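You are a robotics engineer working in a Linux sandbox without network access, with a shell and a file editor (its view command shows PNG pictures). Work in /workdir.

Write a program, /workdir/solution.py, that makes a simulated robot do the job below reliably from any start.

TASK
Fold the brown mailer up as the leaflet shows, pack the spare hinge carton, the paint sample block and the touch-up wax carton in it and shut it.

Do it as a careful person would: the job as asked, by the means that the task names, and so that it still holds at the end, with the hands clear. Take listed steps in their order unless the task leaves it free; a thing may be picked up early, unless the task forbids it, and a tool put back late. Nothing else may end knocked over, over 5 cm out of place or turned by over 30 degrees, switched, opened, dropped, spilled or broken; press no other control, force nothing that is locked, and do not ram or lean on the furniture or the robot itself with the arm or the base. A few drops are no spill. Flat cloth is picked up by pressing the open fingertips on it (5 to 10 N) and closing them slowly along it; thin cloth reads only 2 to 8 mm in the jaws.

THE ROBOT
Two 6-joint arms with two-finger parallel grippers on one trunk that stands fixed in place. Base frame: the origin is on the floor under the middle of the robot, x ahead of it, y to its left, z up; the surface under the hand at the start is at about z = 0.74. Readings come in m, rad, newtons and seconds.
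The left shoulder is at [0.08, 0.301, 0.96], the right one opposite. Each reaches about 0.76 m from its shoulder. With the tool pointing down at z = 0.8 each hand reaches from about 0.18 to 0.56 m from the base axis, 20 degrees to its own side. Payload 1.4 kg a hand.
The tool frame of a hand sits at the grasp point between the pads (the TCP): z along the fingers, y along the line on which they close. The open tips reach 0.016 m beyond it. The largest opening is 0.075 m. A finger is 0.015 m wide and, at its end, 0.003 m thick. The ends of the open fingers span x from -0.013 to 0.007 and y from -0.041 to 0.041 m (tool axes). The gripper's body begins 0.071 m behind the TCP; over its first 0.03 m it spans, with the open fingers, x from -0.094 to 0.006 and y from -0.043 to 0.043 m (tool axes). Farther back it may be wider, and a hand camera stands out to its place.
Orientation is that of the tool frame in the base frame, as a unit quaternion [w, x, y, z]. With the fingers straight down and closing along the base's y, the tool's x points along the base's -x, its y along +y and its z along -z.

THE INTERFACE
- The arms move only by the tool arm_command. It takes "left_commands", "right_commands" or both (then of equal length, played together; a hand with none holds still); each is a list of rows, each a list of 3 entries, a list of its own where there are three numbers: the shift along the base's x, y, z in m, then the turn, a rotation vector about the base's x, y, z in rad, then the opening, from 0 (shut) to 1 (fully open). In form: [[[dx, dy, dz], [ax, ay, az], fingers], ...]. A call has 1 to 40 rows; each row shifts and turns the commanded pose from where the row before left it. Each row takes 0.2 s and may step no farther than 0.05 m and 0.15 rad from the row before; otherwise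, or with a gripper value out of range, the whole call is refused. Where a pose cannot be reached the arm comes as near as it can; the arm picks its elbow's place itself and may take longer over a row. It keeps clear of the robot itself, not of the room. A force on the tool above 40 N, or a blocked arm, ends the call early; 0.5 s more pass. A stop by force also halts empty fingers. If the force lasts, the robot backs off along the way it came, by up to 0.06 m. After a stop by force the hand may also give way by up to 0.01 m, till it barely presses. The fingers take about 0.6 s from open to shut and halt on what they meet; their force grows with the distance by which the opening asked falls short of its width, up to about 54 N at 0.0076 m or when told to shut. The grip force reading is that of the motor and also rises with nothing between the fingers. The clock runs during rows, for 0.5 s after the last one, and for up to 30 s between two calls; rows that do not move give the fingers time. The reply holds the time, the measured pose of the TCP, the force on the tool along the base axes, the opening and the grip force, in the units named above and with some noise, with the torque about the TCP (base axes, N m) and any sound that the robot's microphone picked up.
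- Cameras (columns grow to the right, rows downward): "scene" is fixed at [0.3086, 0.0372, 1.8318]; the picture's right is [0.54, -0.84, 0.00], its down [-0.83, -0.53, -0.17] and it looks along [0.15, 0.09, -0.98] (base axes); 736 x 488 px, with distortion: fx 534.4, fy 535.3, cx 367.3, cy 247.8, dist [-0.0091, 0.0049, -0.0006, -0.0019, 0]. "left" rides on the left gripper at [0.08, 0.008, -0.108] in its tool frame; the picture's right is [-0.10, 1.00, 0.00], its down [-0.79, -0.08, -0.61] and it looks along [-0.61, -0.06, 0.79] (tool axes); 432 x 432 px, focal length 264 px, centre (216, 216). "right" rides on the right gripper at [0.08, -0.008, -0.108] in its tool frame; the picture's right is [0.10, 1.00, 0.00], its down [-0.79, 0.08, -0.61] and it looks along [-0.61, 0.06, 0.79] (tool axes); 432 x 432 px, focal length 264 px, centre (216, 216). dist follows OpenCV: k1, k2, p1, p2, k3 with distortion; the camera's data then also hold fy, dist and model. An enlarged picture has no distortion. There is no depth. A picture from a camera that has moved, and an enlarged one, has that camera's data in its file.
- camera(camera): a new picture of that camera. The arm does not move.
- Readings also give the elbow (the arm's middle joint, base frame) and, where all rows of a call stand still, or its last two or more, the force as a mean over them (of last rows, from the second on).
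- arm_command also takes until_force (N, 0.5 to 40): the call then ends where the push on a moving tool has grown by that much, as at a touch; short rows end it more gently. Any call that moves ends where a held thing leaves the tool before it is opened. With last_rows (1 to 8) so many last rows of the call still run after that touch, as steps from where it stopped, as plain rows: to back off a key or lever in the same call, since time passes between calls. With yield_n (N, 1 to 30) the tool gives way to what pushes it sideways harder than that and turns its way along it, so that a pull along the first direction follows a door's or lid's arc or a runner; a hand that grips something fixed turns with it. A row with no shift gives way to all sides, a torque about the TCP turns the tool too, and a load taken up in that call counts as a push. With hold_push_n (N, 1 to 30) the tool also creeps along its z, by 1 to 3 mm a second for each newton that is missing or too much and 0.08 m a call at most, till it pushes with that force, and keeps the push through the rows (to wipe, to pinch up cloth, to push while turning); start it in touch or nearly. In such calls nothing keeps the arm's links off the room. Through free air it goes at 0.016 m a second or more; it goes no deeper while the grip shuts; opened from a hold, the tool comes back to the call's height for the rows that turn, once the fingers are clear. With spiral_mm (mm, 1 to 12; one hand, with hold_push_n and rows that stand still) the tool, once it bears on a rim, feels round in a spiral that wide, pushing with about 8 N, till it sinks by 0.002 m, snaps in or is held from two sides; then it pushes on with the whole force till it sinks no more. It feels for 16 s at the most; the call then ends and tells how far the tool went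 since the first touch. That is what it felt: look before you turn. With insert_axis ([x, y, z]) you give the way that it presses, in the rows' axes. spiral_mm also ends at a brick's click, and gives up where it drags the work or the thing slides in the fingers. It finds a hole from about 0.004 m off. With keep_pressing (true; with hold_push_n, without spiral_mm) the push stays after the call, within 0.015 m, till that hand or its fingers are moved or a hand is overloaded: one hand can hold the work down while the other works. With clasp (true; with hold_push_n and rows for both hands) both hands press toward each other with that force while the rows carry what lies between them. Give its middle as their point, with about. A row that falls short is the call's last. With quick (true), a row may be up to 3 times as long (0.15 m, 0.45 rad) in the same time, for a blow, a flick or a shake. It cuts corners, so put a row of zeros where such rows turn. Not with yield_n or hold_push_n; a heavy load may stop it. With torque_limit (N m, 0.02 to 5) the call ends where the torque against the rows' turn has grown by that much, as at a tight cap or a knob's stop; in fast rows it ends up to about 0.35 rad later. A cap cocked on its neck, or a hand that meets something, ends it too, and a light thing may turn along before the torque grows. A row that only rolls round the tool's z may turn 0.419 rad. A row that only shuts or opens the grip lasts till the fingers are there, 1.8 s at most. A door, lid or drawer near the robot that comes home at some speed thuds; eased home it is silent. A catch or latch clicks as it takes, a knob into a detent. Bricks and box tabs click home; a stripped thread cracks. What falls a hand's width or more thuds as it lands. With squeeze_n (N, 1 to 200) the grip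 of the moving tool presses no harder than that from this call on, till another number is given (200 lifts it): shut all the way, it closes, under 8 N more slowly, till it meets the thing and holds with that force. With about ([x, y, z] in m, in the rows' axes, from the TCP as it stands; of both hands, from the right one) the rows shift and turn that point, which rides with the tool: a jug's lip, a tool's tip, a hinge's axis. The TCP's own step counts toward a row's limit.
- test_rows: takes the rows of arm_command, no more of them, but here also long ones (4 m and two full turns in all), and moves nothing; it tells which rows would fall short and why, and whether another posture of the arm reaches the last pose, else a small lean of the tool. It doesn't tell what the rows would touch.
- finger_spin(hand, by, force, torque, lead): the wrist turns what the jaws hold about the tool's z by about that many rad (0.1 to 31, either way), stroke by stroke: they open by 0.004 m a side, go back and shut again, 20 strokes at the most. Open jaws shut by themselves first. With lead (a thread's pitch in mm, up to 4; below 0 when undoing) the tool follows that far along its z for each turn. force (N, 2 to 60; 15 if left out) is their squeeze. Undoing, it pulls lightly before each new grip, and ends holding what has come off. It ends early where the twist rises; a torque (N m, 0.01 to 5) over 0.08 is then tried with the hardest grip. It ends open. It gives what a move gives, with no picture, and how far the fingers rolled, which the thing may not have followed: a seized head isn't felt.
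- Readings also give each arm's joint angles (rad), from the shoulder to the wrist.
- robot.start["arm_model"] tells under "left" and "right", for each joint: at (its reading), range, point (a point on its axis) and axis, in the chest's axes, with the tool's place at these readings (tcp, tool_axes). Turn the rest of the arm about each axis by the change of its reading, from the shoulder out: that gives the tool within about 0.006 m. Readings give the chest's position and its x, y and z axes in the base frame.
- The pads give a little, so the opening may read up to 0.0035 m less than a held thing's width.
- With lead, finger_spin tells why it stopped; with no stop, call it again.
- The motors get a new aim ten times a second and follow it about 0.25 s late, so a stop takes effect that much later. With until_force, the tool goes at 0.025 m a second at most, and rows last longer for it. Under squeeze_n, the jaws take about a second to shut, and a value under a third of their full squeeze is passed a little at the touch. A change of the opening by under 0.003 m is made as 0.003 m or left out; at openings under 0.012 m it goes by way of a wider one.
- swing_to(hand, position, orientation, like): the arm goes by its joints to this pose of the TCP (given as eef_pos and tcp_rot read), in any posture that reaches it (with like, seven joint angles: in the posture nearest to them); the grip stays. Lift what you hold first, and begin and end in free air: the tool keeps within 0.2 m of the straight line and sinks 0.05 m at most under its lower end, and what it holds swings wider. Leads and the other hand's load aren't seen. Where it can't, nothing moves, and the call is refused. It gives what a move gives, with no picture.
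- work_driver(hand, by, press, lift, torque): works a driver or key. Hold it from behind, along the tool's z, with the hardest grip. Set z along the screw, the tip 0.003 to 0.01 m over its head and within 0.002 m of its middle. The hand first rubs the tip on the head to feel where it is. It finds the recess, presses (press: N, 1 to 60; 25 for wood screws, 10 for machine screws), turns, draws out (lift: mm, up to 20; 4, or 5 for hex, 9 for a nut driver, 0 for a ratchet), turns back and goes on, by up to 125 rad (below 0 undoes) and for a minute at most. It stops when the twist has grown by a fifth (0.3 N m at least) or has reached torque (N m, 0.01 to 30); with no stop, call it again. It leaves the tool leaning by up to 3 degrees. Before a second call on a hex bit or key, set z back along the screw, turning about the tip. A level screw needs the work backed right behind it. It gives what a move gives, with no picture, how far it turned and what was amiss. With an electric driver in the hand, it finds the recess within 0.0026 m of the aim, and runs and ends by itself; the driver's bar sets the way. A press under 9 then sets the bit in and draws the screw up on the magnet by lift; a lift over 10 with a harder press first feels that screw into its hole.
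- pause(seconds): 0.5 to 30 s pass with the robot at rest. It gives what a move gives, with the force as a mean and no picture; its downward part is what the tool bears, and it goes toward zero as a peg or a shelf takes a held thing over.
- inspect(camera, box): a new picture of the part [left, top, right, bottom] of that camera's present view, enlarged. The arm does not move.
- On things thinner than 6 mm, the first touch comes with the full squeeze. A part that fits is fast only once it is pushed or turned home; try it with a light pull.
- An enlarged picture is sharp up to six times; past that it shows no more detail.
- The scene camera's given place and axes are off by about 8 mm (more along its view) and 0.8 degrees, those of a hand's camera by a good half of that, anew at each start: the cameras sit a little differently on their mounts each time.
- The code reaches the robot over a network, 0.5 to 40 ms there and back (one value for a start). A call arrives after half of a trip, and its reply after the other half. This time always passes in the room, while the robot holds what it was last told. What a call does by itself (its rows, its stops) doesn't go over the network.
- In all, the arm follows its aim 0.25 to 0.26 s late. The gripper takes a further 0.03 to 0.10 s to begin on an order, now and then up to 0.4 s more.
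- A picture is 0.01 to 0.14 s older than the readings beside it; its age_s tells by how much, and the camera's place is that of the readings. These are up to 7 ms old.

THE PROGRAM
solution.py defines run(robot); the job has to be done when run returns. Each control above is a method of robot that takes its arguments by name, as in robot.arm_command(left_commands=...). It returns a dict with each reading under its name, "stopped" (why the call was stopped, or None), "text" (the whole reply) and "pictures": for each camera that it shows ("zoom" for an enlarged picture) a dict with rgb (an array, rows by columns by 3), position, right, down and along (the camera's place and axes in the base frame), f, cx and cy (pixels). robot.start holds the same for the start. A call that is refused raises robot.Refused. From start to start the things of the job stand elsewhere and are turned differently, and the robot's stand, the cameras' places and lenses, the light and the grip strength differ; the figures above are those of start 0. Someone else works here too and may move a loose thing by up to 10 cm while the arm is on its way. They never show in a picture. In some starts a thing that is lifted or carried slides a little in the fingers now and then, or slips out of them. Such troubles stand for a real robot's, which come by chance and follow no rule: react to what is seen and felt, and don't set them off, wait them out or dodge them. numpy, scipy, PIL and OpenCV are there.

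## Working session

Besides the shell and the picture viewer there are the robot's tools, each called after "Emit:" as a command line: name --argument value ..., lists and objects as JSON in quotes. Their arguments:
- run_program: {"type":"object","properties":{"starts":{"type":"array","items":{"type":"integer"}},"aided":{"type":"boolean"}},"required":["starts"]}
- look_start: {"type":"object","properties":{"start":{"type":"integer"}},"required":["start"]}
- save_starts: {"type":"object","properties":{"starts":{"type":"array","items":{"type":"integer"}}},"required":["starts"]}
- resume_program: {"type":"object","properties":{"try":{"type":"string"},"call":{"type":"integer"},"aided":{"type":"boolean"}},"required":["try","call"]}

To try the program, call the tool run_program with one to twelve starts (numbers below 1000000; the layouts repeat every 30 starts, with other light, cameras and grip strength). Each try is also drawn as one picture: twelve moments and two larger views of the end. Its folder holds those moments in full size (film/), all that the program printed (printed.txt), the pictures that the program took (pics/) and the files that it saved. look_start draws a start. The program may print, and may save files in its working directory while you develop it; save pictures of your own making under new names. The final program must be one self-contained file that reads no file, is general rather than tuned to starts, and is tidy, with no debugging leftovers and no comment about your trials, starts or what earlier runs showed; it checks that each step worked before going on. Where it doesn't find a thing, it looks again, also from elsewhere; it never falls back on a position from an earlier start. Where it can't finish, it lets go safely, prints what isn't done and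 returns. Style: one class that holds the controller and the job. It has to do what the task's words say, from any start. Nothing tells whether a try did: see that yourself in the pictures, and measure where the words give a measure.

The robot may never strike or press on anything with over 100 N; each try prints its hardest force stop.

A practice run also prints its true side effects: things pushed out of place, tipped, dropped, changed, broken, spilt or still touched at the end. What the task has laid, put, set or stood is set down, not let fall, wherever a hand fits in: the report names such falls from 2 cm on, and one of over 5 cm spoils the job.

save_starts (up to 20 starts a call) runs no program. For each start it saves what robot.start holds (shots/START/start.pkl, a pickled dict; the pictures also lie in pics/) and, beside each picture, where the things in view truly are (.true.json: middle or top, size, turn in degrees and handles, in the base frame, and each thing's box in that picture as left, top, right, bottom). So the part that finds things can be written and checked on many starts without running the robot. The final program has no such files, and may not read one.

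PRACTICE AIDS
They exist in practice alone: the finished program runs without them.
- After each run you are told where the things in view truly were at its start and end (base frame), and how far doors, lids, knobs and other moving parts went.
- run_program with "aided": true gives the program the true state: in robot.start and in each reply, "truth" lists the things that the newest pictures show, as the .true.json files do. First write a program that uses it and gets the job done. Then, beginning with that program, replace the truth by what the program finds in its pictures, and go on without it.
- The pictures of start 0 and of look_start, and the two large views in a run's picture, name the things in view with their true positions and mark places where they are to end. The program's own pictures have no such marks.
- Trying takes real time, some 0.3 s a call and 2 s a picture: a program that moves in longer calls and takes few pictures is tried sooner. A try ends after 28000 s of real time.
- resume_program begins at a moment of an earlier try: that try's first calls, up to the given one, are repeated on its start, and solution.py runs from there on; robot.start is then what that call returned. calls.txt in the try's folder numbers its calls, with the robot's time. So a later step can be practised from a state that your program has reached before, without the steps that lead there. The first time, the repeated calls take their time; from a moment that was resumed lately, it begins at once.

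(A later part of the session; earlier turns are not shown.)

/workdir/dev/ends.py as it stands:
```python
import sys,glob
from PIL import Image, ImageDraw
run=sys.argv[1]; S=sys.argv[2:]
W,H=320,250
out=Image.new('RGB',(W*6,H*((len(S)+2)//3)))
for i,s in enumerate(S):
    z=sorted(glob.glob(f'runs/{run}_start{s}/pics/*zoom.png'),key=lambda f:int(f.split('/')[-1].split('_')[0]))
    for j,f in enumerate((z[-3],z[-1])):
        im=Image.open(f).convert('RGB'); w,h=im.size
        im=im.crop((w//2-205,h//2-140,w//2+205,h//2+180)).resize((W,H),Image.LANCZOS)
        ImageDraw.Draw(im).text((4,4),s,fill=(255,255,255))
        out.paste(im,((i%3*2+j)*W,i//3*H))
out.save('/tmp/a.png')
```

```bash
cd /workdir && cat src/head.py src/sides.py src/job.py
```

```text
"""Folds a roll-end mailer from its flat blank, packs three things into it and shuts it.

Mailer frame: u runs along the long walls, v from the front wall toward the lid, z up from the table.
Lengths are in metres and angles in degrees, unless a name says otherwise.
"""
import contextlib
import itertools
import math
import re
from types import SimpleNamespace

import cv2
import numpy as np
from scipy.ndimage import gaussian_filter1d
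from scipy.optimize import least_squares, minimize
from scipy.spatial.transform import Rotation

X, Y, Z = np.eye(3)
HANDS = ('left', 'right')
SIDE = {'left': '-', 'right': '+'}
CAMERAS = (*HANDS, 'scene')
TABLE = 0.74
TIP = 0.016
CARD = 0.003
OPEN = 0.075
EYE, SIGHT = np.array([0.08, 0, -0.124]), np.array([-0.44, 0, 0.9])  # a hand's camera from its fingertips, and its clear view
UPRIGHT = 87.5  # the long walls have to stand within 2.5 degrees of this for a side wall to roll in

# Per moving joint: its motor's stiffness in N m / rad and lag in rad; then what its reading misses: the play in rad,
# the droop in rad for each metre that the hand hangs out, and the share of the motor's lag that the link yields too.
JOINTS = [0, 1, 3, 4, 5, 6]
STIFFNESS = np.array([80, 80, 80, 10, 10, 10.0])
FRICTION = np.array([0.005, 0.021, 0.017, 0.015, 0.013, 0.011])
SAG = np.array([0, 0.001, -0.005, 0, 0, 0])
PLAY = np.array([0.0023, 0.0009, 0.0003, 0.0006, 0.0012, 0.0014])
DROOP = np.array([0, 0.022, 0.014, 0.095, 0.135, 0])
YIELD = 0.1

# Outer points of a hand, from its fingertips: the tips, its body, its camera and the wrist.
HAND = np.array([[0, 0, 0], [-0.094, 0.05, -0.09], [-0.094, -0.05, -0.09], [0.006, 0.05, -0.09], [0.006, -0.05, -0.09],
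                 [0.1, 0, -0.135], [-0.07, 0, -0.22], [-0.02, 0, -0.22]])

# Length, width and height of the things to pack.
HINGE, PAINT, WAX = 'spare hinge carton', 'paint sample block', 'touch-up wax carton'
GOODS = {HINGE: (0.085, 0.048, 0.020), PAINT: (0.080, 0.050, 0.016), WAX: (0.080, 0.030, 0.018)}
LABEL = (0.048, 0.014)
SLOTS = {HINGE: (0.053, 12), PAINT: (-0.053, -12), WAX: (0.0, 0)}  # u, and how far the hand leans off the side wall

# The blank, in mm: parent, a point on the crease, the way the panel runs from it, and its outline.
EAR = [(100, 64.5), (154, 64.8), (157, 68), (157, 109), (132, 122.5), (100, 124.5)]
WING = [(92, 128), (107, 131), (122, 142), (136, 158), (147, 178), (147, 219), (92, 238)]
PANELS = {
    'base': (None, (0, 0), (0, 1), [(-103.2, -61.5), (103.2, -61.5), (103.2, 61.5), (-103.2, 61.5)]),
    'front': ('base', (0, -61.5), (0, -1), [(-100, -61.5), (100, -61.5), (100, -126), (-100, -126)]),
    'back': ('base', (0, 61.5), (0, 1), [(-100, 61.5), (100, 61.5), (100, 126.3), (-100, 126.3)]),
    'lid': ('back', (0, 126.3), (0, 1), [(-92, 126.3), (92, 126.3), (92, 246.1), (-92, 246.1)]),
    'flap': ('lid', (0, 246.1), (0, 1), [(-87, 246.1), (87, 246.1), (87, 285), (82, 298), (69, 303),
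                                         (-69, 303), (-82, 298), (-87, 285)]),
    **{name + side: (parent if parent in ('base', 'front', 'back', 'lid') else parent + side,
                     (s * crease, 0), (s, 0), [(s * u, v) for u, v in outline])
       for side, s in (('-', -1), ('+', 1))
       for name, parent, crease, outline in (
           ('front ear', 'front', 100, [(u, -v) for u, v in EAR]),
           ('back ear', 'back', 100, EAR),
           ('wing', 'lid', 92, WING),
           ('outer', 'base', 103.2, [(103.2, -62.8), (168.2, -62.8), (168.2, 62.8), (103.2, 62.8)]),
           ('top', 'outer', 168.2, [(168.2, -59.5), (175.2, -59.5), (175.2, 59.5), (168.2, 59.5)]),
           ('inner', 'top', 175.2, [(175.2, -59.5), (237.7, -56.5), (237.7, 56.5), (175.2, 59.5)]))}}
NAMES = list(PANELS)
EARS = [name for name in NAMES if 'ear' in name]
SPANS = {'lid': (-45, 96), 'flap': (0, 150), 'top': (0, 0), 'inner': (-20, 150), **{ear[:-1]: (-45, 110) for ear in EARS}}
# Where chains of panels may stand when a fold has failed.
RIVALS = {('lid', 'flap'): [(89, 90), (78, 98), (68, 104), (55, 62), (42, 85), (20, 75), (0, 75), (-17, 75)],
          **{tuple(name + side for name in ('outer', 'top', 'inner')): [(0, 0, 0), (42, 0, 0), (52, 50, 10), (55, 50, 55), (72, 60, 65)]
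             for side in '-+'}}
CUT, CREASE, SLOT = range(3)

# Points (u, v) near the rim of the flat blank, where fingertips can slide and turn it.
HOLDS = [(s * u, v) for s in (-1, 1) for u, v in (
    (0.2, 0), (0.135, 0), (0.128, 0.092), (0.128, -0.092), (0.118, 0.19), (0.06, 0.27), (0.07, -0.095))]


def sin(a):
    return np.sin(np.radians(a))


def cos(a):
    return np.cos(np.radians(a))


def unit(v):
    return np.asarray(v, float) / np.linalg.norm(v, axis=-1, keepdims=True)


def spin(vector):
    """The rotation matrix of a rotation vector in rad."""
    return cv2.Rodrigues(np.asarray(vector, float))[0]


def turn(axis, angle):
    return spin(unit(axis) * math.radians(angle))


def rotvec(R):
    return Rotation.from_matrix(R).as_rotvec()


def dots(a, b):
    return (a * b).sum(-1)


def wrap(a, period=360):
    return (a + period / 2) % period - period / 2


def heading(a):
    return np.array([cos(a), sin(a), 0])


def outward(h):
    """The level direction from the robot's middle to the side of hand h."""
    return Y if h == 'left' else -Y


def other(h):
    return 'right' if h == 'left' else 'left'


def polar(d, angle):
    """The radial and tangential directions of a panel that lay along d and is raised by angle."""
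    return cos(angle) * d + sin(angle) * Z, cos(angle) * Z - sin(angle) * d


def lean(d, angle, x):
    """The axes of a hand that points down, with its wrist leaning toward d and its camera on the side x."""
    z = -cos(angle) * Z - sin(angle) * unit(d)
    x = unit(x - z * (z @ x))
    return np.stack([x, np.cross(z, x), z], 1)


def near_side(d):
    """The level direction square to d on the robot's side."""
    x = np.cross(Z, d)
    return x if x[0] < 0 else -x


def stance(d, angle, back=0, twist=0):
    """A hand that closes along d, leans toward d, is then tipped back toward the robot and rolled about its fingers."""
    x = near_side(d)
    return turn(np.cross(Z, x), back) @ lean(d, angle, x) @ turn(Z, twist)


def slant(d, angle):
    """A hand that leans toward d; when low, it is rolled to keep its body off the table."""
    x = near_side(d)
    return turn(np.cross(d, x), np.clip(angle - 55, 0, 20)) @ lean(d, angle, x)


def corner(R, d):
    """The point of the shut fingertips that leads along d, from their middle."""
    points = np.array([R @ [x, y, 0] for x in (-0.007, 0.006) for y in (-0.003, 0.003)])
    weights = np.exp(points @ d / 0.001)
    return weights @ points / weights.sum()


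def to(p=None, R=None, width=None, force=(0, 0, 0), rows=None):
    """A waypoint of the fingertips: place, axes, opening (None keeps each), the push in N and the rows to take."""
    return SimpleNamespace(p=p, R=R, width=width, force=np.array(force, float), rows=rows)
    # ---- Folding the ears and the side walls; the lid lies farthest away ----

    def hold_base(self, h):
        """Holds the mailer down with the fingertips inside it."""
        U, V, s, P = self.frame(h)
        p = P(s * 0.042, -0.012, CARD)
        self.swing(h, p - 0.036 * V + 0.1 * Z + 0.015 * s * U, stance(s * U, 20, 20), 0)
        load = self.track(h, [to(p + 0.025 * Z - 0.009 * V + 0.004 * s * U), to(p + 0.006 * Z - 0.002 * V, rows=3)], level=True, speed=0.02)
        self.move({h: [to(p, force=load - 3 * Z, rows=2), to(force=load - 17 * Z, rows=3)]})
        self.holder = h, 'base'

    def leave_base(self, h):
        U, V, s, _ = self.frame(h)
        self.move({h: to(R=stance(s * U, 23, 20), rows=2)})
        self.shift(h, 0.025 * Z - 0.009 * V + 0.006 * s * U, 0.075 * Z - 0.027 * V + 0.025 * s * U, speed=0.02)
        self.stand_by(h)

    def stand_by(self, h):
        self.move({h: to(*self.post(h))}, 0.04, 0.14)

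    def fold_ear(self, h, wall):
        """Overfolds the ear of the front or back wall on the side of hand h. The other hand holds the base."""
        U, V, s, P = self.frame(h)
        name, back = f'{wall} ear{SIDE[h]}', wall == 'back'
        d, inward = s * U, -V if back else V

        def behind(angle, force, gap=0.0):
            r, t = cos(angle) * d + sin(angle) * inward, cos(angle) * inward - sin(angle) * d
            if back:
                R = stance(d, np.interp(angle, [0, 75, 110, 170], [45, 40, 38, 10]), np.interp(angle, [0, 45, 90, 120], [0, 15, 38, 52]),
                           s * np.interp(angle, [0, 60, 110, 140], [20, 38, 38, 20]))
            else:
                R = stance(d, np.interp(angle, [0, 75, 110, 150], [35, 40, 40, 36]), np.interp(angle, [0, 45, 110, 160], [28, 25, 2, -10]),
                           s * np.interp(angle, [0, 45, 90, 150], [72, 65, 42, 58]))
            hinge = P(s * 0.1, 0, 0.022) - np.interp(angle, [90, 170], [0.0635, 0.066]) * inward
            radius = np.interp(angle, [100, 150], [0.036, 0.042])
            return to(hinge + radius * r - (CARD / 2 + gap) * t - corner(R, t), R, 0, force * t)

        first = min(self.fold(name), 70)
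        start, last = behind(first, 0, 0.02), 175 if not back else 154 if first > 60 else 146
        self.move({h: [to(start.p + 0.06 * d + 0.08 * Z, start.R, 0), to(start.p + 0.05 * d + 0.01 * Z), start]}, 0.03, 0.14)
        angles = np.linspace(first, last, round((last - first) / 13.5) + 1)
        self.track(h, [behind(a, 2 * min(1, (a - first) / 25)) for a in angles], limit=4, gain=0.5)
        if back:
            self.pause(10)
        self.move({h: [behind(145, 1.8), behind(130, 1.2), behind(110, 0.6), behind(90, 0), behind(80, 0, 0.008)]}, 0.008, wait=1)
        p = self.arms[h].goal.p
        self.move({h: [to(p + 0.04 * d + 0.01 * Z), to(p + 0.06 * d + 0.08 * Z - 0.03 * V)]}, 0.03)
        self.stand_by(h)
        self.expect(name, 88, 7)
        self.expect(wall, 78, 6)

    def grip_front(self, h):
        """Pinches the front wall from above."""
        U, V, s, P = self.frame(h)
        r = polar(-V, self.fold('front'))[0]
        p = P(s * 0.04, -0.0615, 0) + 0.042 * r
        self.swing(h, p + 0.07 * Z, lean(-V, np.clip(90 - self.fold('front'), 2, 8), s * U), 0.04)
        self.move({h: [to(p), to(width=0, rows=6)]}, 0.015, squeeze_n=15)

    def set_front(self, h, angle):
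        """Sets the mailer down by its pinched front wall and leaves that wall at this angle."""
        U, V, s, P = self.frame(h)
        p = P(s * 0.04, -0.0615, 0) + 0.042 * polar(-V, angle)[0]
        self.move({h: [to(p + 0.004 * Z, lean(-V, 90 - angle, s * U)), to(p, force=-4 * Z, rows=4)]}, 0.015, wait=1)
        self.move({h: [to(width=0.035, rows=4), to(p + 0.07 * Z)]}, 0.015)
        self.expect('front', angle, 3)
        self.doubt[[0, 1, 3]] = 0.005, 0.005, 2

    def set_back(self, h, angle):
        """Takes the lid by its wing and leaves the back wall at this angle. The other hand holds the base."""
        start = self.on_wing(h, 0, 0.045, 0.06)
        self.move({h: [start, self.on_wing(h, 0, 0.045), to(width=0, rows=6)]}, 0.02, squeeze_n=10)
        self.expect('back', angle, 4)
        self.move({h: [self.on_wing(h, 0, 0), to(rows=2), to(width=0.03, rows=4), self.on_wing(h, 0, 0.03, 0.06)]}, 0.008)
        self.stand_by(h)

    def behind_side(self, h, angle, force, width=0.0, push=0.0, gap=0.0):
        """The inner finger behind the side flap: up to 90 degrees it raises the whole flap, then its outer half."""
        U, _, s, P = self.frame(h)
        d, over = s * U, max(angle - 90, 0)
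        hinge, radius = (P(s * 0.1015, -0.012, 0.067), 0.044) if over else (P(s * 0.1032, -0.012, CARD / 2), 0.112)
        (r, t), R = polar(d, angle), stance(d, 55 - min(angle, 60) / 6 - over / 5, min(angle, 60) / 6 + over / 7)
        p = hinge + radius * r - (0.004 + gap) * t
        return to(p + width / 2 * R[:, 1] * np.sign(R[:, 1] @ d), R, width, force * t - push * r)

    def raise_side(self, h):
        """Tips the mailer by its front wall, gets under the flat side flap and bends it up."""
        U, _, s, P = self.frame(h)
        o = other(h)
        self.grip_front(o)
        self.move({o: [to(P(-s * 0.04, -0.0615, 0.042)), to(P(-s * 0.04, -0.058, 0.075))]}, 0.01, wait=2)
        self.slip_under(h, P(s * 0.2377, -0.02, 0), s * U, 0.02, 0.006)
        self.set_front(o, UPRIGHT)
        self.hold_base(o)
        self.move({h: [self.behind_side(h, a, 2 * min(1, a / 18)) for a in range(6, 91, 12)]}, 0.012, wait=2)
        self.move({h: [self.behind_side(h, 70, 1), self.behind_side(h, 50, 0), self.behind_side(h, 35, 0, gap=0.012)]}, 0.012)
        self.shift(h, 0.07 * s * U + 0.02 * Z, 0.08 * Z)
        self.stand_by(h)
        self.expect('outer' + SIDE[h], 42, 12)
        self.expect('back', self.fold('back'), 6)

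    def roll_side(self, h):
        """Raises the outer wall with the inner finger and rolls the top and the inner wall over the ears."""
        U, _, s, P = self.frame(h)
        d, first = s * U, self.fold('outer' + SIDE[h])

        def astride(u, z, width, tilt, force):
            R = stance(d, tilt, 20)
            return to(P(s * u, -0.012, z) - width / 2 * R[:, 1] * np.sign(R[:, 1] @ d), R, width, force)

        if self.fold('top' + SIDE[h]) + self.fold('inner' + SIDE[h]) < 45:
            start = self.behind_side(h, first, 0, 0.03, gap=0.02)
            self.move({h: [to(start.p + 0.08 * d + 0.06 * Z, start.R, 0.03), to(start.p + 0.05 * d), start]}, 0.03)
            self.move({h: [self.behind_side(h, a, min(2, (a - first) / 10), 0.05, max(a - 60, 0) / 30)
                           for a in np.linspace(first, 90, 6)]}, 0.012, wait=1)
            self.move({h: [self.behind_side(h, 90 + a, 2 + a / 30, min(0.07, 0.05 + 0.0004 * a))
                           for a in range(10, 71, 10)]}, 0.008, wait=2)
        else:
            self.move({h: [astride(0.21, 0.07, 0.07, 50, 0 * d), astride(0.17, 0.035, 0.07, 50, 0 * d)]})
            self.move({h: astride(0.13, 0.042, 0.07, 44, -3 * d)}, 0.006)
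        self.move({h: [astride(0.12, 0.045, 0.066, 26, -3 * d - 3 * Z), astride(0.112, 0.045, 0.054, 15, -3 * d - 4 * Z),
                       astride(0.105, 0.045, 0.042, 5, -2 * d - 5 * Z)]}, 0.005, 0.06, wait=2)
        self.move({h: astride(0.105, 0.035, 0.037, 0, -2 * d - 6 * Z)}, 0.003, wait=2)

    def lock_side(self, h):
        """Pinches the double wall flat and slides the grip down it, so that the tabs drop into their slots."""
        U, _, s, P = self.frame(h)
        d = s * U

        def astride(z, width, tilt, force=0, rows=3):
            R = stance(d, tilt, 20)
            p = P(s * (0.105 - (0.066 - z) * sin(tilt) / cos(tilt)), -0.012, z)
            return to(p - width / 2 * R[:, 1] * np.sign(R[:, 1] @ d), R, width, -force * Z, rows)

        self.move({h: [astride(0.025, 0.038, -8, 3, 5), astride(0.018, 0.036, -14, 2, 5)]}, wait=1, squeeze_n=200)
        self.move({h: [astride(0.018, 0.028, -12), astride(0.018, 0.02, -8), astride(0.018, 0.014, -4),
                       to(astride(0.018, 0.01, 0).p, stance(d, 0, 20), 0, rows=4)]}, wait=3)
        for force in (8, 14, 22):
            self.move({h: to(force=-force * Z, rows=4)}, wait=2, squeeze_n=5)
        self.move({h: [to(width=0.03, force=-8 * Z, rows=3), to(rows=3), to(P(s * 0.1, -0.03, 0.1))]}, 0.02, squeeze_n=200)
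        self.stand_by(h)
        for name, angle, doubt in (('outer', 90, 6), ('top', 85, 4), ('inner', 95, 8), ('front ear', 90, 2), ('back ear', 90, 2)):
            self.expect(name + SIDE[h], angle, doubt)
        for name in ('front', 'back'):
            self.expect(name, 88, 3)
        self.doubt[[0, 1, 3]] = 0.006, 0.006, 3

    def post(self, h):
        """The pose beside the mailer from which a hand's camera sees it well."""
        U, _, s, P = self.frame(h)
        return P(s * 0.23, -0.08, 0.16), stance(s * U, 38, 12)

    def hold_rim(self, h, v=-0.012):
        """Presses on the double wall's top with the flank of the fingers, which also seats its tabs."""
        U, _, s, P = self.frame(h)
        R = stance(s * U, 55, 22)
        p = P(s * 0.097, v, 0.076) + 0.018 * R[:, 2]
        self.move({h: [to(p + 0.022 * Z + 0.04 * s * U, R, 0), to(p + 0.018 * Z)]})
        self.track(h, [to(p + 0.012 * Z), to(p + 0.006 * Z)], level=True)
        self.move({h: [to(p, force=-8 * Z, rows=4), to(force=-20 * Z, rows=4)]}, wait=2, behind=0.018)
        self.holder = h, 'rim'

    def leave_rim(self, h):
        self.move({h: [to(rows=4), to(self.arms[h].goal.p + 0.032 * Z)]}, 0.015, behind=0.018)
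        self.stand_by(h)
        self.doubt[[0, 1, 3]] = np.maximum(self.doubt[[0, 1, 3]], [0.003, 0.003, 1])
    # ---- The job ----

    def ensure(self, what, done, action, tries=3):
        """Repeats an action till it is seen to have had its effect."""
        while not done():
            if not tries:
                raise RuntimeError(f'could not {what}')
            tries -= 1
            self.attempt(what, action)

    def retreat(self):
        """Puts down or lets go of what the hands hold, draws them back along their fingers and takes them aside."""
        for h in HANDS:
            self.take_pose(h)
        for h in sorted(HANDS, key=lambda h: -self.tip(h)[2]):
            draw = 0.14 if self.tip(h)[2] > TABLE + 0.11 and abs(self.tip(h)[1]) < 0.12 else 0.07
            steps = [lambda g: to(width=min(OPEN, g.width + 0.012), rows=4), lambda g: to(g.p - draw * g.R[:, 2]),
                     lambda g: to(np.r_[g.p[:2], max(g.p[2], TABLE + 0.12)]), lambda g: to(g.p + 0.1 * outward(h))]
            if self.carried and self.holds(h, self.carried):
                with contextlib.suppress(RuntimeError, self.robot.Refused):
                    self.move({h: to(np.r_[self.arms[h].goal.p[:2], TABLE + 0.006])}, 0.004, until_force=8)
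                self.take_pose(h)
            for step in steps:
                try:
                    self.move({h: step(self.arms[h].goal)}, 0.02, squeeze_n=200)
                except (RuntimeError, self.robot.Refused):
                    self.take_pose(h)
        self.carried = self.holder = None
        for h in HANDS:
            self.anchor(h)
            with contextlib.suppress(RuntimeError, self.robot.Refused):
                if self.calibrated and self.fold('front') > 50 and self.lies_at(0.42, 0, -90, 0.08):
                    self.swing(h, *self.post(h))
                else:
                    self.rest(h)
        if self.calibrated:
            self.doubt = np.maximum(self.doubt, np.r_[0.008, 0.008, 0, 4, 0, 0, 10 * self.loose[1:]])

    def lies_at(self, x, y, yaw, slack):
        return np.linalg.norm(self.box[:2] - [x, y]) < slack and abs(wrap(self.box[3] - yaw)) < 330 * slack

    def get_ready(self):
        """Calibrates on the flat mailer and sets the things aside."""
        for h in HANDS:
            self.anchor(h)
        self.rest(*HANDS)
        self.survey()
        self.ensure('find the mailer', lambda: self.calibrated, self.calibrate)
        for name in GOODS:
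            self.goods[name] = self.seek_goods(name)
        for name in sorted(GOODS, key=lambda n: -abs(self.goods[n][0][1])):
            self.ensure(f'set the {name} aside', lambda: self.parked(name), lambda: self.park(name), 6)
        self.rest(*HANDS)

    def raise_walls(self):
        """Lays the blank with its lid to the left, and folds the front and the back wall up."""
        pose = max(self.table.near + 0.11, min(0.43, self.table.far - 0.255)), -0.07, 0

        def lay(slack=0.04):
            if self.fold('front') < 30:
                self.ensure('lay the blank straight', lambda: self.lies_at(*pose, slack), lambda: self.slide_blank(*pose), 14)

        def fold():
            if min(self.fold('front'), self.fold('back')) > 50:
                return self.refold_walls()
            lay(0.015)
            self.loosen('front', 'back', 'lid')
            self.ensure('lift the lid', lambda: self.fold('lid') + self.fold('back') > 4.5, lambda: (lay(), self.pry_lid()), 4)
            self.ensure('bend the back wall', lambda: self.fold('back') > 4, lambda: (lay(), self.bend_back()))
            lay()
            self.loosen('front', 'back', 'lid', *EARS)
            self.fold_walls()

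        self.ensure('fold the long walls', lambda: min(self.fold('front'), self.fold('back')) > UPRIGHT - 1, fold, 4)
        self.rest(*HANDS)

    def face_mailer(self, slack=0.02):
        """Brings the mailer in front of the robot, with the lid on the far side, and the hands beside it."""
        pose = max(0.405, self.table.near + 0.075), 0, -90
        self.release()
        self.ensure('turn the mailer', lambda: self.lies_at(*pose, 0.04 if self.winged() else slack), lambda: self.carry(*pose), 5)
        for h in HANDS:
            if np.linalg.norm(self.arms[h].goal.p - self.post(h)[0]) > 0.03:
                self.swing(h, *self.post(h))

    def held(self, h, part):
        """Has hand h hold the mailer by its base or its front, unless it does already."""
        if self.holder != (h, part):
            self.face_mailer()
            getattr(self, 'hold_' + part)(h)

    def fold_ears(self):
        self.loosen('front', 'back', 'lid', *EARS)
        self.face_mailer(0.012)
        for h, wall in itertools.product(HANDS[::-1], ('back', 'front')):
            self.ensure(f'fold the {h} {wall} ear', lambda: self.fold(f'{wall} ear{SIDE[h]}') > 83,
                        lambda: (self.held(other(h), 'base'), self.fold_ear(h, wall)))
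        self.release()

    def square_walls(self, h):
        """Stands the long walls where neither they nor their ears are in the way of the side wall."""
        aims, wall = {'front': UPRIGHT, 'back': UPRIGHT + 1}, None
        for _ in range(7):
            self.peek(h)
            if wall:
                aims[wall] = np.clip(aims[wall] + 0.6 * (UPRIGHT - self.fold(wall)), 83, 94)
            wall = next((w for w in aims if abs(self.fold(w) - UPRIGHT) > 1.7), None)
            if wall is None:
                return
            if wall == 'back':
                self.set_back(h, aims[wall])
            else:
                self.release()
                self.grip_front(other(h))
                self.set_front(other(h), aims[wall])
                self.hold_base(other(h))

    def stands(self, h):
        """Whether the double wall on the side of hand h stands by itself."""
        outer, top, inner = (self.fold(name + SIDE[h]) for name in ('outer', 'top', 'inner'))
        return outer > 82 and outer + top + inner > 255

    def fold_sides(self):
        """Rolls the side walls in. A side is done when its tabs have clicked and it is seen to stand."""
        for h in (h for h in HANDS[::-1] if h not in self.locked):
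            free = ['front', 'back', 'lid', 'outer' + SIDE[h], 'front ear' + SIDE[h], 'back ear' + SIDE[h]]
            clicks = max(self.locked.values(), default=0)

            def roll():
                self.loosen(*free, *(name + SIDE[h] for name in ('top', 'inner') if self.fold(name + SIDE[h])))
                self.ensure(f'raise the {h} side', lambda: self.fold('outer' + SIDE[h]) > 22,
                            lambda: (self.face_mailer(), self.raise_side(h)))
                self.held(other(h), 'base')
                if not self.locked:
                    self.square_walls(h)
                self.loosen(*free, 'top' + SIDE[h], 'inner' + SIDE[h])
                self.roll_side(h)
                self.release()
                self.lock_side(h)
                if self.clicks > clicks:
                    self.doubt[6:] = self.doubt[6:].clip(0, 3)
                for _ in range(2):
                    self.look()
                    if self.stands(h):
                        self.hold_rim(h)
                        self.release()
                    if self.clicks > clicks + 1:
                        break

            self.ensure(f'roll the {h} side in', lambda: self.clicks > clicks and self.stands(h), roll, 4)
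            self.locked[h] = self.clicks
            for name in ('outer', 'top', 'inner', 'front ear', 'back ear'):
                self.expect(name + SIDE[h], 90, 0)
        self.expect('front', 90, 0)
        self.expect('back', 90.5, 0)

    def pack_goods(self):
        self.loosen('lid')
        for name in GOODS:
            self.ensure(f'pack the {name}', lambda: not self.goods[name] and self.packed(name),
                        lambda: (self.face_mailer(), self.pack(name)), 5)

    def fold_lid(self):
        """Folds the wings and the flap."""
        for h in HANDS:
            def wing():
                self.held(other(h), 'front')
                self.look()
                if self.fold('wing' + SIDE[h]) < 35:
                    self.crease_wing(h)
                    self.look()
                self.flatten_wing(h)

            self.loosen('lid', 'wing' + SIDE[h])
            self.ensure(f'fold the {h} wing', lambda: self.fold('wing' + SIDE[h]) > 80, wing)
        self.loosen('lid', 'flap', 'wing-', 'wing+')
        self.ensure('fold the flap', lambda: self.fold('flap') > 58 and self.lid_frame()[1] < 0,
                    lambda: (self.held('left', 'front'), self.crease_flap('right')))

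    def shut_lid(self):
        def shut():
            if self.lid_frame()[1] > 62 and self.fold('flap') > 90:
                self.touch_lid('left')
            else:
                self.ensure('open the lid again', lambda: self.lid_frame()[1] < 8, lambda: self.open_lid('right'), 1)
                self.fold_lid()
                self.held('left', 'front')
                self.lower_lid('right')
                self.look()
                self.touch_lid('left')
                self.draw_out('right')
            self.press_lid('left')

        self.ensure('shut the lid', lambda: self.pressed and self.lid_frame()[1] > 86, shut)
        self.rest(*HANDS)

    def work(self):
        steps = [('getting ready', self.get_ready), ('the long walls', self.raise_walls), ('the ears', self.fold_ears),
                 ('the side walls', self.fold_sides), ('packing', self.pack_goods), ('the wings and the flap', self.fold_lid),
                 ('shutting the lid', self.shut_lid)]
        setbacks = 0
        while steps and setbacks < 3:
            try:
                if setbacks and self.calibrated:
                    self.look()
                steps[0][1]()
                steps.pop(0)
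            except Exception as trouble:
                print(f'Setback at {steps[0][0]}: {trouble}')
                setbacks += 1
                self.retreat()
        print('Not done: ' + ', '.join(name for name, _ in steps) if steps else 'The mailer is folded, packed and shut.')

    def attempt(self, what, action):
        """Runs an action, backs out of it if it goes wrong, and looks at the result."""
        try:
            action()
        except (RuntimeError, self.robot.Refused) as trouble:
            print(f'Trying to {what}: {trouble}')
            self.retreat()
        if self.calibrated:
            self.look()

    def release(self):
        """Takes away the hand that holds the mailer, if one does."""
        if self.holder:
            (h, part), self.holder = self.holder, None
            getattr(self, 'leave_' + part)(h)
```

```bash
cd /workdir && cat src/sight.py; cat dev/lk.py dev/snap.py dev/build.py dev/r.sh dev/dev.py; python3 dev/ends.py 130 121 125 127 128 130 132 133 135 137 138
```

```text
    # ---- Seeing the mailer ----

    def cut_pieces(self):
        """Cuts the blank's edges, creases and slots into short pieces that can be sought in a picture."""
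        rows, self.sides = [], []
        for k, (parent, hinge, out, outline) in enumerate(PANELS.values()):
            corners = np.array(outline, float)
            children = [c for c in PANELS.values() if c[0] == NAMES[k]]
            sides = []
            for a, b in zip(corners, np.roll(corners, -1, 0)):
                normal = unit([b[1] - a[1], a[0] - b[0]])
                normal *= np.sign(normal @ (a - corners.mean(0)))
                sides.append([*normal, -normal @ a / 1000])
                own = parent and normal @ out < -0.999
                if not own and any(normal @ c[2] > 0.999 for c in children):
                    continue
                count = round(np.linalg.norm(b - a) / 20)
                for i in range(count):
                    p, q = (a + (b - a) * (i + f) / count for f in (0.06, 0.94))
                    notch = NAMES[k] == 'front' and not own and min(abs(p[0]), abs(q[0])) < 10
                    if not notch:
                        rows.append([k, CREASE if own else CUT, *p, *q, *normal])
            self.sides.append(sides + sides[:1] * (8 - len(sides)))
        rows += [[0, SLOT, u, v - 12, u, v + 12, 1, 0] for u in (-96.8, 96.8) for v in (-32.4, 32.4)]
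        rows = np.array(rows)
        self.sides = np.array(self.sides)
        self.owner, self.kind = rows[:, :2].T.astype(int)
        self.ends = np.pad(rows[:, 2:6].reshape(-1, 2, 2) / 1000, ((0, 0), (0, 0), (0, 1)))
        self.outward = np.pad(rows[:, 6:], ((0, 0), (0, 1)))
        self.parent = np.array([NAMES.index(p[0] or 'base') for p in PANELS.values()])
        self.hinge = np.array([[*p[1], 0] for p in PANELS.values()]) / 1000
        self.axis = np.cross([[*p[2], 0] for p in PANELS.values()], Z)
        self.carries = np.eye(len(NAMES))
        for k in range(1, len(NAMES)):
            self.carries[k] += self.carries[self.parent[k]]

    def panel_frames(self, box):
        """The place of every panel for the state box: u, v, z of the base, its yaw and two tilts, then the folds."""
        R = [turn(Z, box[3]) @ spin(np.radians([box[4], box[5], 0]))]
        t = [box[:3] + (TABLE + CARD / 2) * Z]
        for k in range(1, len(NAMES)):
            Q, up = turn(self.axis[k], box[5 + k]), self.parent[k]
            R.append(R[up] @ Q)
            t.append(t[up] + R[up] @ (self.hinge[k] - Q @ self.hinge[k]))
        return np.array(R), np.array(t)

    def hidden(self, points, eye, R, t):
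        """Which points a panel hides from the eye."""
        p = np.einsum('pkj,kji->pki', points[:, None] - t, R)
        e = np.einsum('kj,kji->ki', eye - t, R)
        share = p[..., 2] / (p[..., 2] - e[:, 2] + 1e-12)
        hit = p + share[..., None] * (e - p)
        hit[..., 2] = 1
        inside = np.einsum('pki,ksi->pks', hit, self.sides).max(2) < 0.0003
        return (inside & (share < 1) & (share * np.linalg.norm(e - p, axis=2) > 0.0045)).any(1)

    def lines(self, view, box, wanted=True):
        """The pieces that the camera should see: where they lie in the picture and how they should look."""
        R, t = self.panel_frames(box)
        own, kind, crease = self.owner, self.kind, self.kind == CREASE
        ends = np.einsum('nij,nej->nei', R[own], self.ends) + t[own, None]
        middle, along = ends.mean(1), unit(ends[:, 1] - ends[:, 0])
        ray = unit(view.eye - middle)
        face, other = R[own, :, 2], R[self.parent[own], :, 2]
        outward = np.einsum('nij,nj->ni', R[own], self.outward)
        across = unit(np.cross(along, ray))
        fold = box[5 + own]
        front, behind = dots(face, ray) > 0, dots(other, ray) > 0
        band = (kind == SLOT) | ((kind == CUT) & (dots(outward, ray) > 0.1))
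        flat = crease & (np.abs(fold) < 25)
        shift = face * np.where(front, CARD / 2, -CARD / 2)[:, None] * (~band | (kind == SLOT))[:, None]
        inner = unit(face + other + 1e-9) * np.sign(fold + 1e-9)[:, None]
        hollow = (front == (fold > 0)) & (behind == (fold > 0))
        reach = CARD / 2 * np.where(hollow, 1 / np.maximum(cos(fold / 2), 0.4), -1)
        shift[crease & ~flat] = (inner * reach[:, None])[crease & ~flat]
        width = np.where(kind == SLOT, 0.004 * dots(outward, across), CARD * dots(face, across))
        width = np.abs(np.where(flat, 0.008 * dots(outward, across), width))
        ends, middle = ends + shift[:, None], middle + shift
        local = (ends - view.eye) @ view.axes
        depth = np.maximum(local[..., 2], 0.01)
        pixels = view.f * local[..., :2] / depth[..., None] + view.centre
        size = np.array(view.shade.shape[::-1])
        keep = wanted & (depth.min(1) > 0.03) & ((pixels > 2) & (pixels < size - 3)).all((1, 2))
        keep &= (np.linalg.norm(pixels[:, 1] - pixels[:, 0], axis=1) > 6) & (front | ~(flat | (kind == SLOT)))
        keep[keep] = ~self.hidden(middle[keep], view.eye, R, t)
        pixels, middle, depth = pixels[keep], middle[keep], depth[keep].mean(1)
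        normal = unit(pixels[:, 1] - pixels[:, 0])[:, ::-1] * [1, -1]
        slope = np.c_[normal, -dots(normal, pixels.mean(1) - view.centre) / view.f]
        slope = (slope * view.f / depth[:, None]) @ view.axes.T
        pivots, axes = np.einsum('kij,kj->ki', R, self.hinge) + t, np.einsum('kij,kj->ki', R, self.axis)
        folds = dots(np.cross(middle[:, None] - pivots, slope[:, None]), axes) * self.carries[own[keep]]
        turns = np.cross(middle - t[0], slope) @ np.stack([Z, R[0, :, 0], R[0, :, 1]], 1)
        return SimpleNamespace(
            piece=np.flatnonzero(keep), pixels=pixels, normal=normal, band=band[keep], flat=flat[keep],
            width=width[keep] * view.f / depth, by_box=np.c_[slope, np.radians(np.c_[turns, folds[:, 1:]])],
            by_eye=-np.c_[slope, np.cross(middle - view.eye, slope)], blur=np.where(crease[keep], 0.0005, 0.0003) * view.f / depth)

    @staticmethod
    def evidence(view, lines, reach):
        """For each line and each sideways offset up to reach pixels: how much likelier than chance it lies there."""
        pad = 12
        offsets = np.arange(-reach - pad, reach + pad + 1)
        a, b = lines.pixels[:, :1], lines.pixels[:, 1:]
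        grid = (a + np.linspace(0, 1, 14)[:, None] * (b - a))[:, :, None] + offsets[:, None] * lines.normal[:, None, None]
        grid = (grid - 0.5).astype(np.float32).reshape(-1, len(offsets), 2)
        shade, blind = (cv2.remap(im, grid, None, cv2.INTER_LINEAR, borderValue=1).reshape(len(a), 14, -1)
                        for im in (view.shade, view.blind))
        slope = np.gradient(shade, axis=2)
        trimmed = np.sort(slope, axis=1)[:, 2:-2].mean(1)
        step = np.abs(trimmed - gaussian_filter1d(trimmed, 4, axis=1))
        busy = np.abs(slope).mean(1)
        busy = np.maximum(busy - np.median(busy, axis=1, keepdims=True), 0)
        rows, at = np.arange(len(a))[:, None], np.arange(pad, len(offsets) - pad)

        def aside(table, by):
            x = at + by[:, None]
            i = np.floor(x).astype(int)
            return table[rows, i] * (i + 1 - x) + table[rows, i + 1] * (x - i)

        half = np.clip(lines.width / 2, 1, pad - 2)
        band = np.sqrt(aside(busy, half) * aside(busy, -half))
        level = gaussian_filter1d(shade.mean(1), 0.8, axis=1)
        valley = np.maximum(np.minimum(aside(level, half + 1), aside(level, -half - 1)) - level[:, at], 0)
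        strength = np.where(lines.flat[:, None], np.minimum(valley / 0.015, 2.2),
                            np.where(lines.band[:, None], np.maximum(band / 0.012, np.minimum(valley / 0.03, 3)), step[:, at] / 0.004))
        score = np.log1p(strength ** 2) ** 2
        seen = blind.max(1)[:, at] < 0.5
        usual = ((score * seen).sum(1, keepdims=True) + 10) / (seen.sum(1, keepdims=True) + 10)
        return np.where(seen, 0.25 + 0.75 * score / usual, 1)

    @staticmethod
    def best_match(odds, slopes, blur, start, tries, scatter):
        """The unknowns, in units of their spread, that put most lines on edges; the lines were drawn for start."""
        reach, count = odds.shape[1] // 2, len(start)
        offsets, rows = np.arange(-reach, reach + 1.0), np.arange(len(odds))
        x = start + scatter * np.random.default_rng(0).normal(size=(tries, count)) * (np.arange(tries) > 0)[:, None]
        for width in [w for w in (6, 4, 2.5, 1.5) if w < reach / 4] + [0.9]:
            mass = gaussian_filter1d(odds, width, axis=1, mode='nearest')
            edge = gaussian_filter1d(odds - 0.24, width, axis=1, mode='nearest')
            pull = gaussian_filter1d((odds - 0.24) * offsets, width, axis=1, mode='nearest') / edge
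            for _ in range(5):
                at = (x - start) @ slopes.T
                i = np.clip(np.round(at).astype(int) + reach, 0, 2 * reach)
                weight = (edge / (mass + 1))[rows, i] * (np.abs(at) < reach) / (0.6 * width ** 2 + blur ** 2)
                weighted = slopes.T * weight[:, None]
                stiffness = weighted @ slopes + np.eye(count)
                x = np.linalg.solve(stiffness, weighted @ (pull[rows, i] + slopes @ start)[..., None])[..., 0]
        gain = np.log(mass[rows, i]) * (np.abs(at) < reach)
        best = np.argmax(gain.sum(1) - dots(x, x) / 2)
        return x[best], stiffness[best], gain[best]

    def prepare(self, picture):
        """A picture as log brightness and as blueness against the wood, with masks of wood or card and of the robot."""
        rgb = np.asarray(picture['rgb'], np.float32)
        view = SimpleNamespace(
            shade=cv2.GaussianBlur(np.log(rgb.mean(2) + 12), (0, 0), 0.6), f=picture['f'],
            centre=np.array([picture['cx'], picture['cy']]), eye=np.array(picture['position'], float),
            axes=Rotation.from_matrix(np.array([picture[k] for k in ('right', 'down', 'along')]).T).as_matrix())
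        soft = np.log(cv2.GaussianBlur(rgb, (0, 0), 0.8) + 4)
        tint, light = soft[..., 2] - soft[..., 0], soft.mean(2)
        cells = self.plan(view, np.dstack([tint, light, np.ones_like(tint)]), np.array([0.5, 0, TABLE]), 80, 0.01)
        cells = cells[cells[..., 2] > 0.999]
        cells = cells if len(cells) > 100 else np.dstack([tint, light]).reshape(-1, 2)
        wood = np.median(cells[np.abs(cells[:, 0] - np.percentile(cells[:, 0], 25) - 0.02) < 0.08], axis=0)
        view.tint = tint - wood[0]
        view.wood = np.abs(view.tint) < 0.2
        grey = ((view.tint > 0.2) & (view.tint - 0.3 * (light - wood[1]) > 0.4)).astype(np.uint8)
        view.blind = cv2.dilate(cv2.morphologyEx(grey, cv2.MORPH_OPEN, np.ones((5, 5))), np.ones((9, 9))).astype(np.float32)
        return view

    def fit(self, views, box, box_spread, eye_spreads):
        """Moves the cameras and the mailer's state till the model lies on the pictures' edges.

        The columns of all spreads are the same independent unknowns, each of unit variance."""
        x = np.zeros(box_spread.shape[1])
        for stage, (tries, scatter) in enumerate(((128, 1), (16, 0.3), (1, 0), (1, 0))):
            moved = [self.nudged(view, spread @ x) for view, spread in zip(views, eye_spreads)]
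            lines = [self.lines(view, box + box_spread @ x) for view in moved]
            slopes = np.concatenate([l.by_box @ box_spread + l.by_eye @ e for l, e in zip(lines, eye_spreads)])
            if len(slopes) < 4:
                return SimpleNamespace(box=box, score=0)
            reach = 16 - 2 * stage if stage else int(np.clip(3 * np.percentile(np.linalg.norm(slopes, axis=1), 80), 10, 45))
            odds = np.concatenate([self.evidence(view, l, reach) for view, l in zip(moved, lines) if len(l.piece)])
            x, stiffness, gain = self.best_match(odds, slopes, np.concatenate([l.blur for l in lines]), x, tries, scatter)
        return SimpleNamespace(box=box + box_spread @ x, score=gain.sum() - x @ x / 2, x=x, stiffness=stiffness, gain=gain,
                               lines=lines, views=[self.nudged(view, spread @ x) for view, spread in zip(views, eye_spreads)])

    @staticmethod
    def nudged(view, move):
        return SimpleNamespace(**{**vars(view), 'eye': view.eye + move[:3], 'axes': spin(move[3:]) @ view.axes})
"""lk.py RUN_START [from [to]]: offline look vs truth"""
import sys,time; sys.path.insert(0,'/workdir/dev')
from snap import *
a=sys.argv+['0','999'][len(sys.argv)-2:]; D=data(a[1]); d=load(a[1],9999)
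for i,e in enumerate(D):
    if not int(a[2])<=i<=int(a[3]): continue
    d.box,d.doubt,d.loose=e['box'].copy(),e['doubt'].copy(),e['loose']
    if d.doubt[3]>5: d.box[:4]=e['got'][:4]; d.doubt[3]=3
    vs=views(d,e); t=time.time(); f=d.follow(vs,d.box); new,old=S.diff(f.box,e['true']),S.diff(e['got'],e['true'])
    if os.environ.get('A') or ':' in new+old: print(i,e['where'][:8],'s%.0f %.0fs'%(f.score,time.time()-t),new,'|| was',old)
    if os.environ.get('P'): cv2.imwrite('/tmp/a.png',draw(d,vs,f.box,e['true'] if os.environ['P']=='2' else None))
import sys,pickle,glob,re,os,numpy as np,cv2
sys.path.insert(0,'/workdir'); os.makedirs('/tmp/dry',exist_ok=True); os.chdir('/tmp/dry')
import solution as S
def folder(run):
    r,s=run.split('_'); return '/workdir/runs/%03d_start%s/'%(int(r),s)
def snaps(run): return list(pickle.load(open(folder(run)+'snaps.pkl','rb')).values())
def load(run,n):
    """the state at the last snapshot up to call n"""
    L=snaps(run); e=[x for x in L if x['proxy'][0]<=n] or L[:1]
    d=S.Packer.__new__(S.Packer); d.__dict__.update(e[-1]); d.cut_pieces(); return d
def data(run): return pickle.load(open(folder(run)+'data.pkl','rb'))
def views(d,e):
    out=[]
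    for v in e['views']:
        p=dict(v['pic']); p['rgb']=cv2.imdecode(p['png'],1); w=d.prepare(p); w.eye,w.axes,w.rgb=v['eye'],v['axes'],p['rgb']; out.append(w)
    return out
def draw(d,vs,box,true=None,size=480):
    out=[]
    for v in vs:
        k=size/v.rgb.shape[0]; im=cv2.resize(np.ascontiguousarray(v.rgb[...,::-1]),None,fx=k,fy=k); im=np.clip(im*(110/np.median(im)),0,255).astype(np.uint8)
        for b,c in((true,(0,255,0)),(box,(0,0,255))):
            if b is not None:
                for a,q in d.lines(v,b).pixels*k*16: cv2.line(im,tuple((a-8).astype(int)),tuple((q-8).astype(int)),c,1,cv2.LINE_AA,4)
        out.append(im)
    return np.hstack(out)
"""build.py [script] -> solution.py (final if no script)"""
import sys,os
os.chdir('/workdir')
parts=[p for p in('init','motion','sight','find','calib','look','goods','walls','sides','lid','job') if os.path.exists(f'src/{p}.py')]
s=open('src/head.py').read()+'\n\nclass Packer:\n'+'\n'.join(open(f'src/{p}.py').read() for p in parts)
if len(sys.argv)>1: s+='\n\n'+open('dev/dev.py').read()+open(f'dev/{sys.argv[1]}.py').read()
else: s+='\n\ndef run(robot):\n    Packer(robot).work()\n'
open('solution.py','w').write(s); compile(s,'s','exec')
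# r.sh [LAST]: dev build that runs the job up to that step number (0..6)
cd /workdir; echo "def main(d): Dev.last=${1:-6}; d.work()" > dev/r.py; python3 dev/build.py r
import pickle,glob,sys,traceback,copy,time
np.set_printoptions(precision=3,suppress=True,linewidth=200)
TN={'front':'front wall','back':'back wall','lid':'lid','flap':'tuck flap'}
for _s,_w in(('-','left'),('+','right')):
    for _a,_b in(('front ear','front ear'),('back ear','back ear'),('wing','lid wing'),('outer','outer wall'),('top','wall top'),('inner','inner wall')): TN[_a+_s]=_w+' '+_b
AB={n:{'front':'FW','back':'BW','lid':'L','flap':'TF'}.get(n) or ''.join(w[0] for w in n[:-1].split()).upper()+n[-1] for n in NAMES[1:]}
def mm(x): return np.round(1000*np.asarray(x)).astype(int)
def diff(b,t,tol=1.5):
    return '%d,%d/%.1f '%(*mm(b[:2]-t[:2]),wrap(b[3]-t[3]))+' '.join('%s:%.0f(%.0f)'%(AB[n],b[6+i],t[6+i]) for i,n in enumerate(NAMES[1:]) if abs(b[6+i]-t[6+i])>(tol if i<2 else 2.5*tol))
class Proxy:
    def __init__(s,robot): s.r=robot; s.start=robot.start; s.Refused=robot.Refused; s.n=0; s.T={}; s.seen=set(); s.take(robot.start)
    def take(s,r):
        s.seen=set()
        for t in r.get('truth') or []: n=t['name'].replace('brown mailer ',''); s.T[n]=t; s.seen.add(n)
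        return r
    def __getattr__(s,k):
        def f(**kw):
            s.n+=1; r=s.take(getattr(s.r,k)(**kw))
            if k in('camera','inspect'): s.pic=list(r['pictures'].values())[0] if len(r['pictures'])==1 else r['pictures']['zoom' if k=='inspect' else kw['camera']]
            if r.get('stopped'): print('#%d STOP'%s.n,r['stopped'][:140],r['left_joint angles'],r['right_joint angles'],file=s.f)
            return r
        return f
STEPS='get_ready raise_walls fold_ears fold_sides pack_goods fold_lid shut_lid'.split()
class Dev(Packer):
    gauge=None; step=0; last=6; depth=0
    def __init__(s,robot):
        robot=Proxy(robot); s.f=open('log.txt','w',buffering=1); s.data=[]; robot.f=s.f
        if 'arm_model' in robot.start and robot.start['time']<1: super().__init__(robot); return
        key=(robot.start['time'],robot.start['left_joint angles'])
        best=min(((abs(k[0]-key[0])+np.abs(np.subtract(k[1],key[1])).sum(),-int(f.split('/')[-2][:3]),f,k) for f in glob.glob('/workdir/runs/*_start%s/snaps.pkl'%open('/workdir/dev/resume').read().strip()) if int(f.split('/')[-2][:3])>121 for k in pickle.load(open(f,'rb'))))
        d=pickle.load(open(best[2],'rb'))[best[3]]; robot.n,T=d.pop('proxy'); robot.T={**T,**robot.T}
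        s.spans={}; s.pressed=False; s.__dict__.update(d); s.robot=robot; s.cut_pieces(); s.note('resumed',best[2],best[0]); s.depth=0
    def note(s,*a): print('#%d'%s.robot.n,*a,file=s.f)
    def snap(s,name):
        s.pause(0.5); key=(s.reading['time'],tuple(s.reading['left_joint angles']))
        d=copy.deepcopy({k:v for k,v in s.__dict__.items() if k not in('robot','f','data','keys','reading','scene')}); d['proxy']=(s.robot.n,copy.deepcopy(s.robot.T)); d['scene']=s.scene; d['name']=name
        d['reading']={k:v for k,v in s.reading.items() if k!='pictures'}
        s.keys={**getattr(s,'keys',{}),key:d}; pickle.dump(s.keys,open('snaps.pkl','wb')); s.note('SNAP',name,s.angles())
    def true_box(s):
        T=s.robot.T; m=T['brown mailer']
        return np.array([*m['centre'][:2],0,m['yaw'],0,0]+[T.get(TN[n],{'now':0})['now'] for n in NAMES[1:]],float)
    def angles(s,only=None):
        T=s.robot.T
        if 'brown mailer' not in T: return ''
        m=T['brown mailer']
        return ' '.join('%s=%.0f'%(AB[n],T[TN[n]]['now'])+('' if TN[n] in s.robot.seen else '?') for n in NAMES[1:] if TN[n] in T and abs(T[TN[n]]['now'])>1)+' @%d,%d/%.0f'%(*mm(m['centre'][:2]),m['yaw'])+(' t%d'%m['tilt'] if m['tilt'] else '')
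    def where(s,k=2):
        fr=sys._getframe(k); names=[]
        while fr and len(names)<3 and fr.f_code.co_name!='main':
            if fr.f_code.co_name not in('<lambda>','ensure','attempt','run'): names.append(fr.f_code.co_name)
            fr=fr.f_back
        return '<'.join(names)
    def move(s,paths,*a,**k):
        try: super().move(paths,*a,**k)
        finally: s.note('  ',s.where(),*[f"{h[0]} e{mm(s.tip(h)-s.arms[h].goal.p)} F{np.round(s.arms[h].goal.force).astype(int)} w{1000*s.width(h):.0f}" for h in paths],s.reading.get('heard',''),s.angles())
    def view(s,camera,target=None,radius=None):
        v=super().view(camera,target,radius); v.camera=camera; v.pic=s.robot.pic; return v
    def mapped(s):
        t=s.true_box(); c0,c1,da=s.gauge; t[:3]=c1+turn(Z,da)@(t[:3]-c0); t[3]=wrap(t[3]+da); return t
    def mapped_goods(s,n):
        T=s.robot.T[n]; c0,c1,da=s.gauge; p=c1+turn(Z,da)@(np.r_[T['centre'][:2],0]-c0); return p+TABLE*Z,T['yaw']+da
    def calibrate(s):
        super().calibrate()
        if s.robot.T: t=s.true_box(); s.gauge=(t[:3].copy(),s.box[:3].copy(),wrap(s.box[3]-t[3])); s.note('gauge',s.gauge,s.table)
    def keep(s,views): return [dict(camera=v.camera,eye=v.eye,axes=v.axes,pic={**{k:x for k,x in v.pic.items() if k!='rgb'},'png':cv2.imencode('.png',np.ascontiguousarray(v.pic['rgb'],np.uint8))[1]}) for v in views]
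    def follow(s,*a):
        f=super().follow(*a); s.score=f.score; return f
    def look(s,*closer):
        box,doubt,t0=s.box.copy(),s.doubt.copy(),time.process_time(); views=super().look(*closer); t=s.mapped() if s.gauge else s.box
        s.data.append(dict(n=s.robot.n,views=s.keep(views),box=box,doubt=doubt,loose=s.loose.copy(),true=t.copy(),got=s.box.copy(),where=s.where(),closer=len(closer)))
        s.note('LOOK%d'%(len(s.data)-1),''.join(v.camera[0] for v in views),'s%.0f %.0fs'%(s.score,time.process_time()-t0),diff(s.box,t),'|',s.angles() or diff(s.box,0*t)); return views
    def attempt(s,what,action):
        s.note('TRY',what); s.depth+=1
        def act():
            try: action()
            except Exception as e: s.note('TROUBLE',what,e,'<'.join(f.name for f in traceback.extract_tb(e.__traceback__)[:0:-1])); raise
        try: super().attempt(what,act)
        finally: s.depth-=1
        s.snap(what)
    def packed(s,name):
        r=super().packed(name); t=''
        if s.gauge: T=s.mapped_goods(name); t=mm(turn(Z,-s.box[3])@(T[0]-s.place(0,0,0)))[:2],round(wrap(T[1]-s.box[3]-90,180))
        s.note('PACKED',name,r and mm(s.spans[name]),t); return r
    def square_walls(s,h):
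        super().square_walls(h); s.note('SQUARED %.1f %.1f'%(s.fold('front'),s.fold('back')),s.gauge and s.true_box()[6:8])
def _stepper(i,name):
    def f(s):
        if s.depth: return getattr(Packer,name)(s)
        if i<s.step or i>s.last: return
        s.note('STEP',name)
        try: getattr(Packer,name)(s)
        except Exception: s.note('SETBACK',traceback.format_exc()[-700:]); raise
        s.step=i+1; pickle.dump(s.data,open('data.pkl','wb'))
    return f
for _i,_n in enumerate(STEPS): setattr(Dev,_n,_stepper(_i,_n))
def run(robot):
    d=Dev(robot)
    try: main(d)
    except Exception as e: d.note(traceback.format_exc()[-900:]); print('FAILED',repr(e)[:200])
    d.note('END',d.angles()); pickle.dump(d.data,open('data.pkl','wb'))
```

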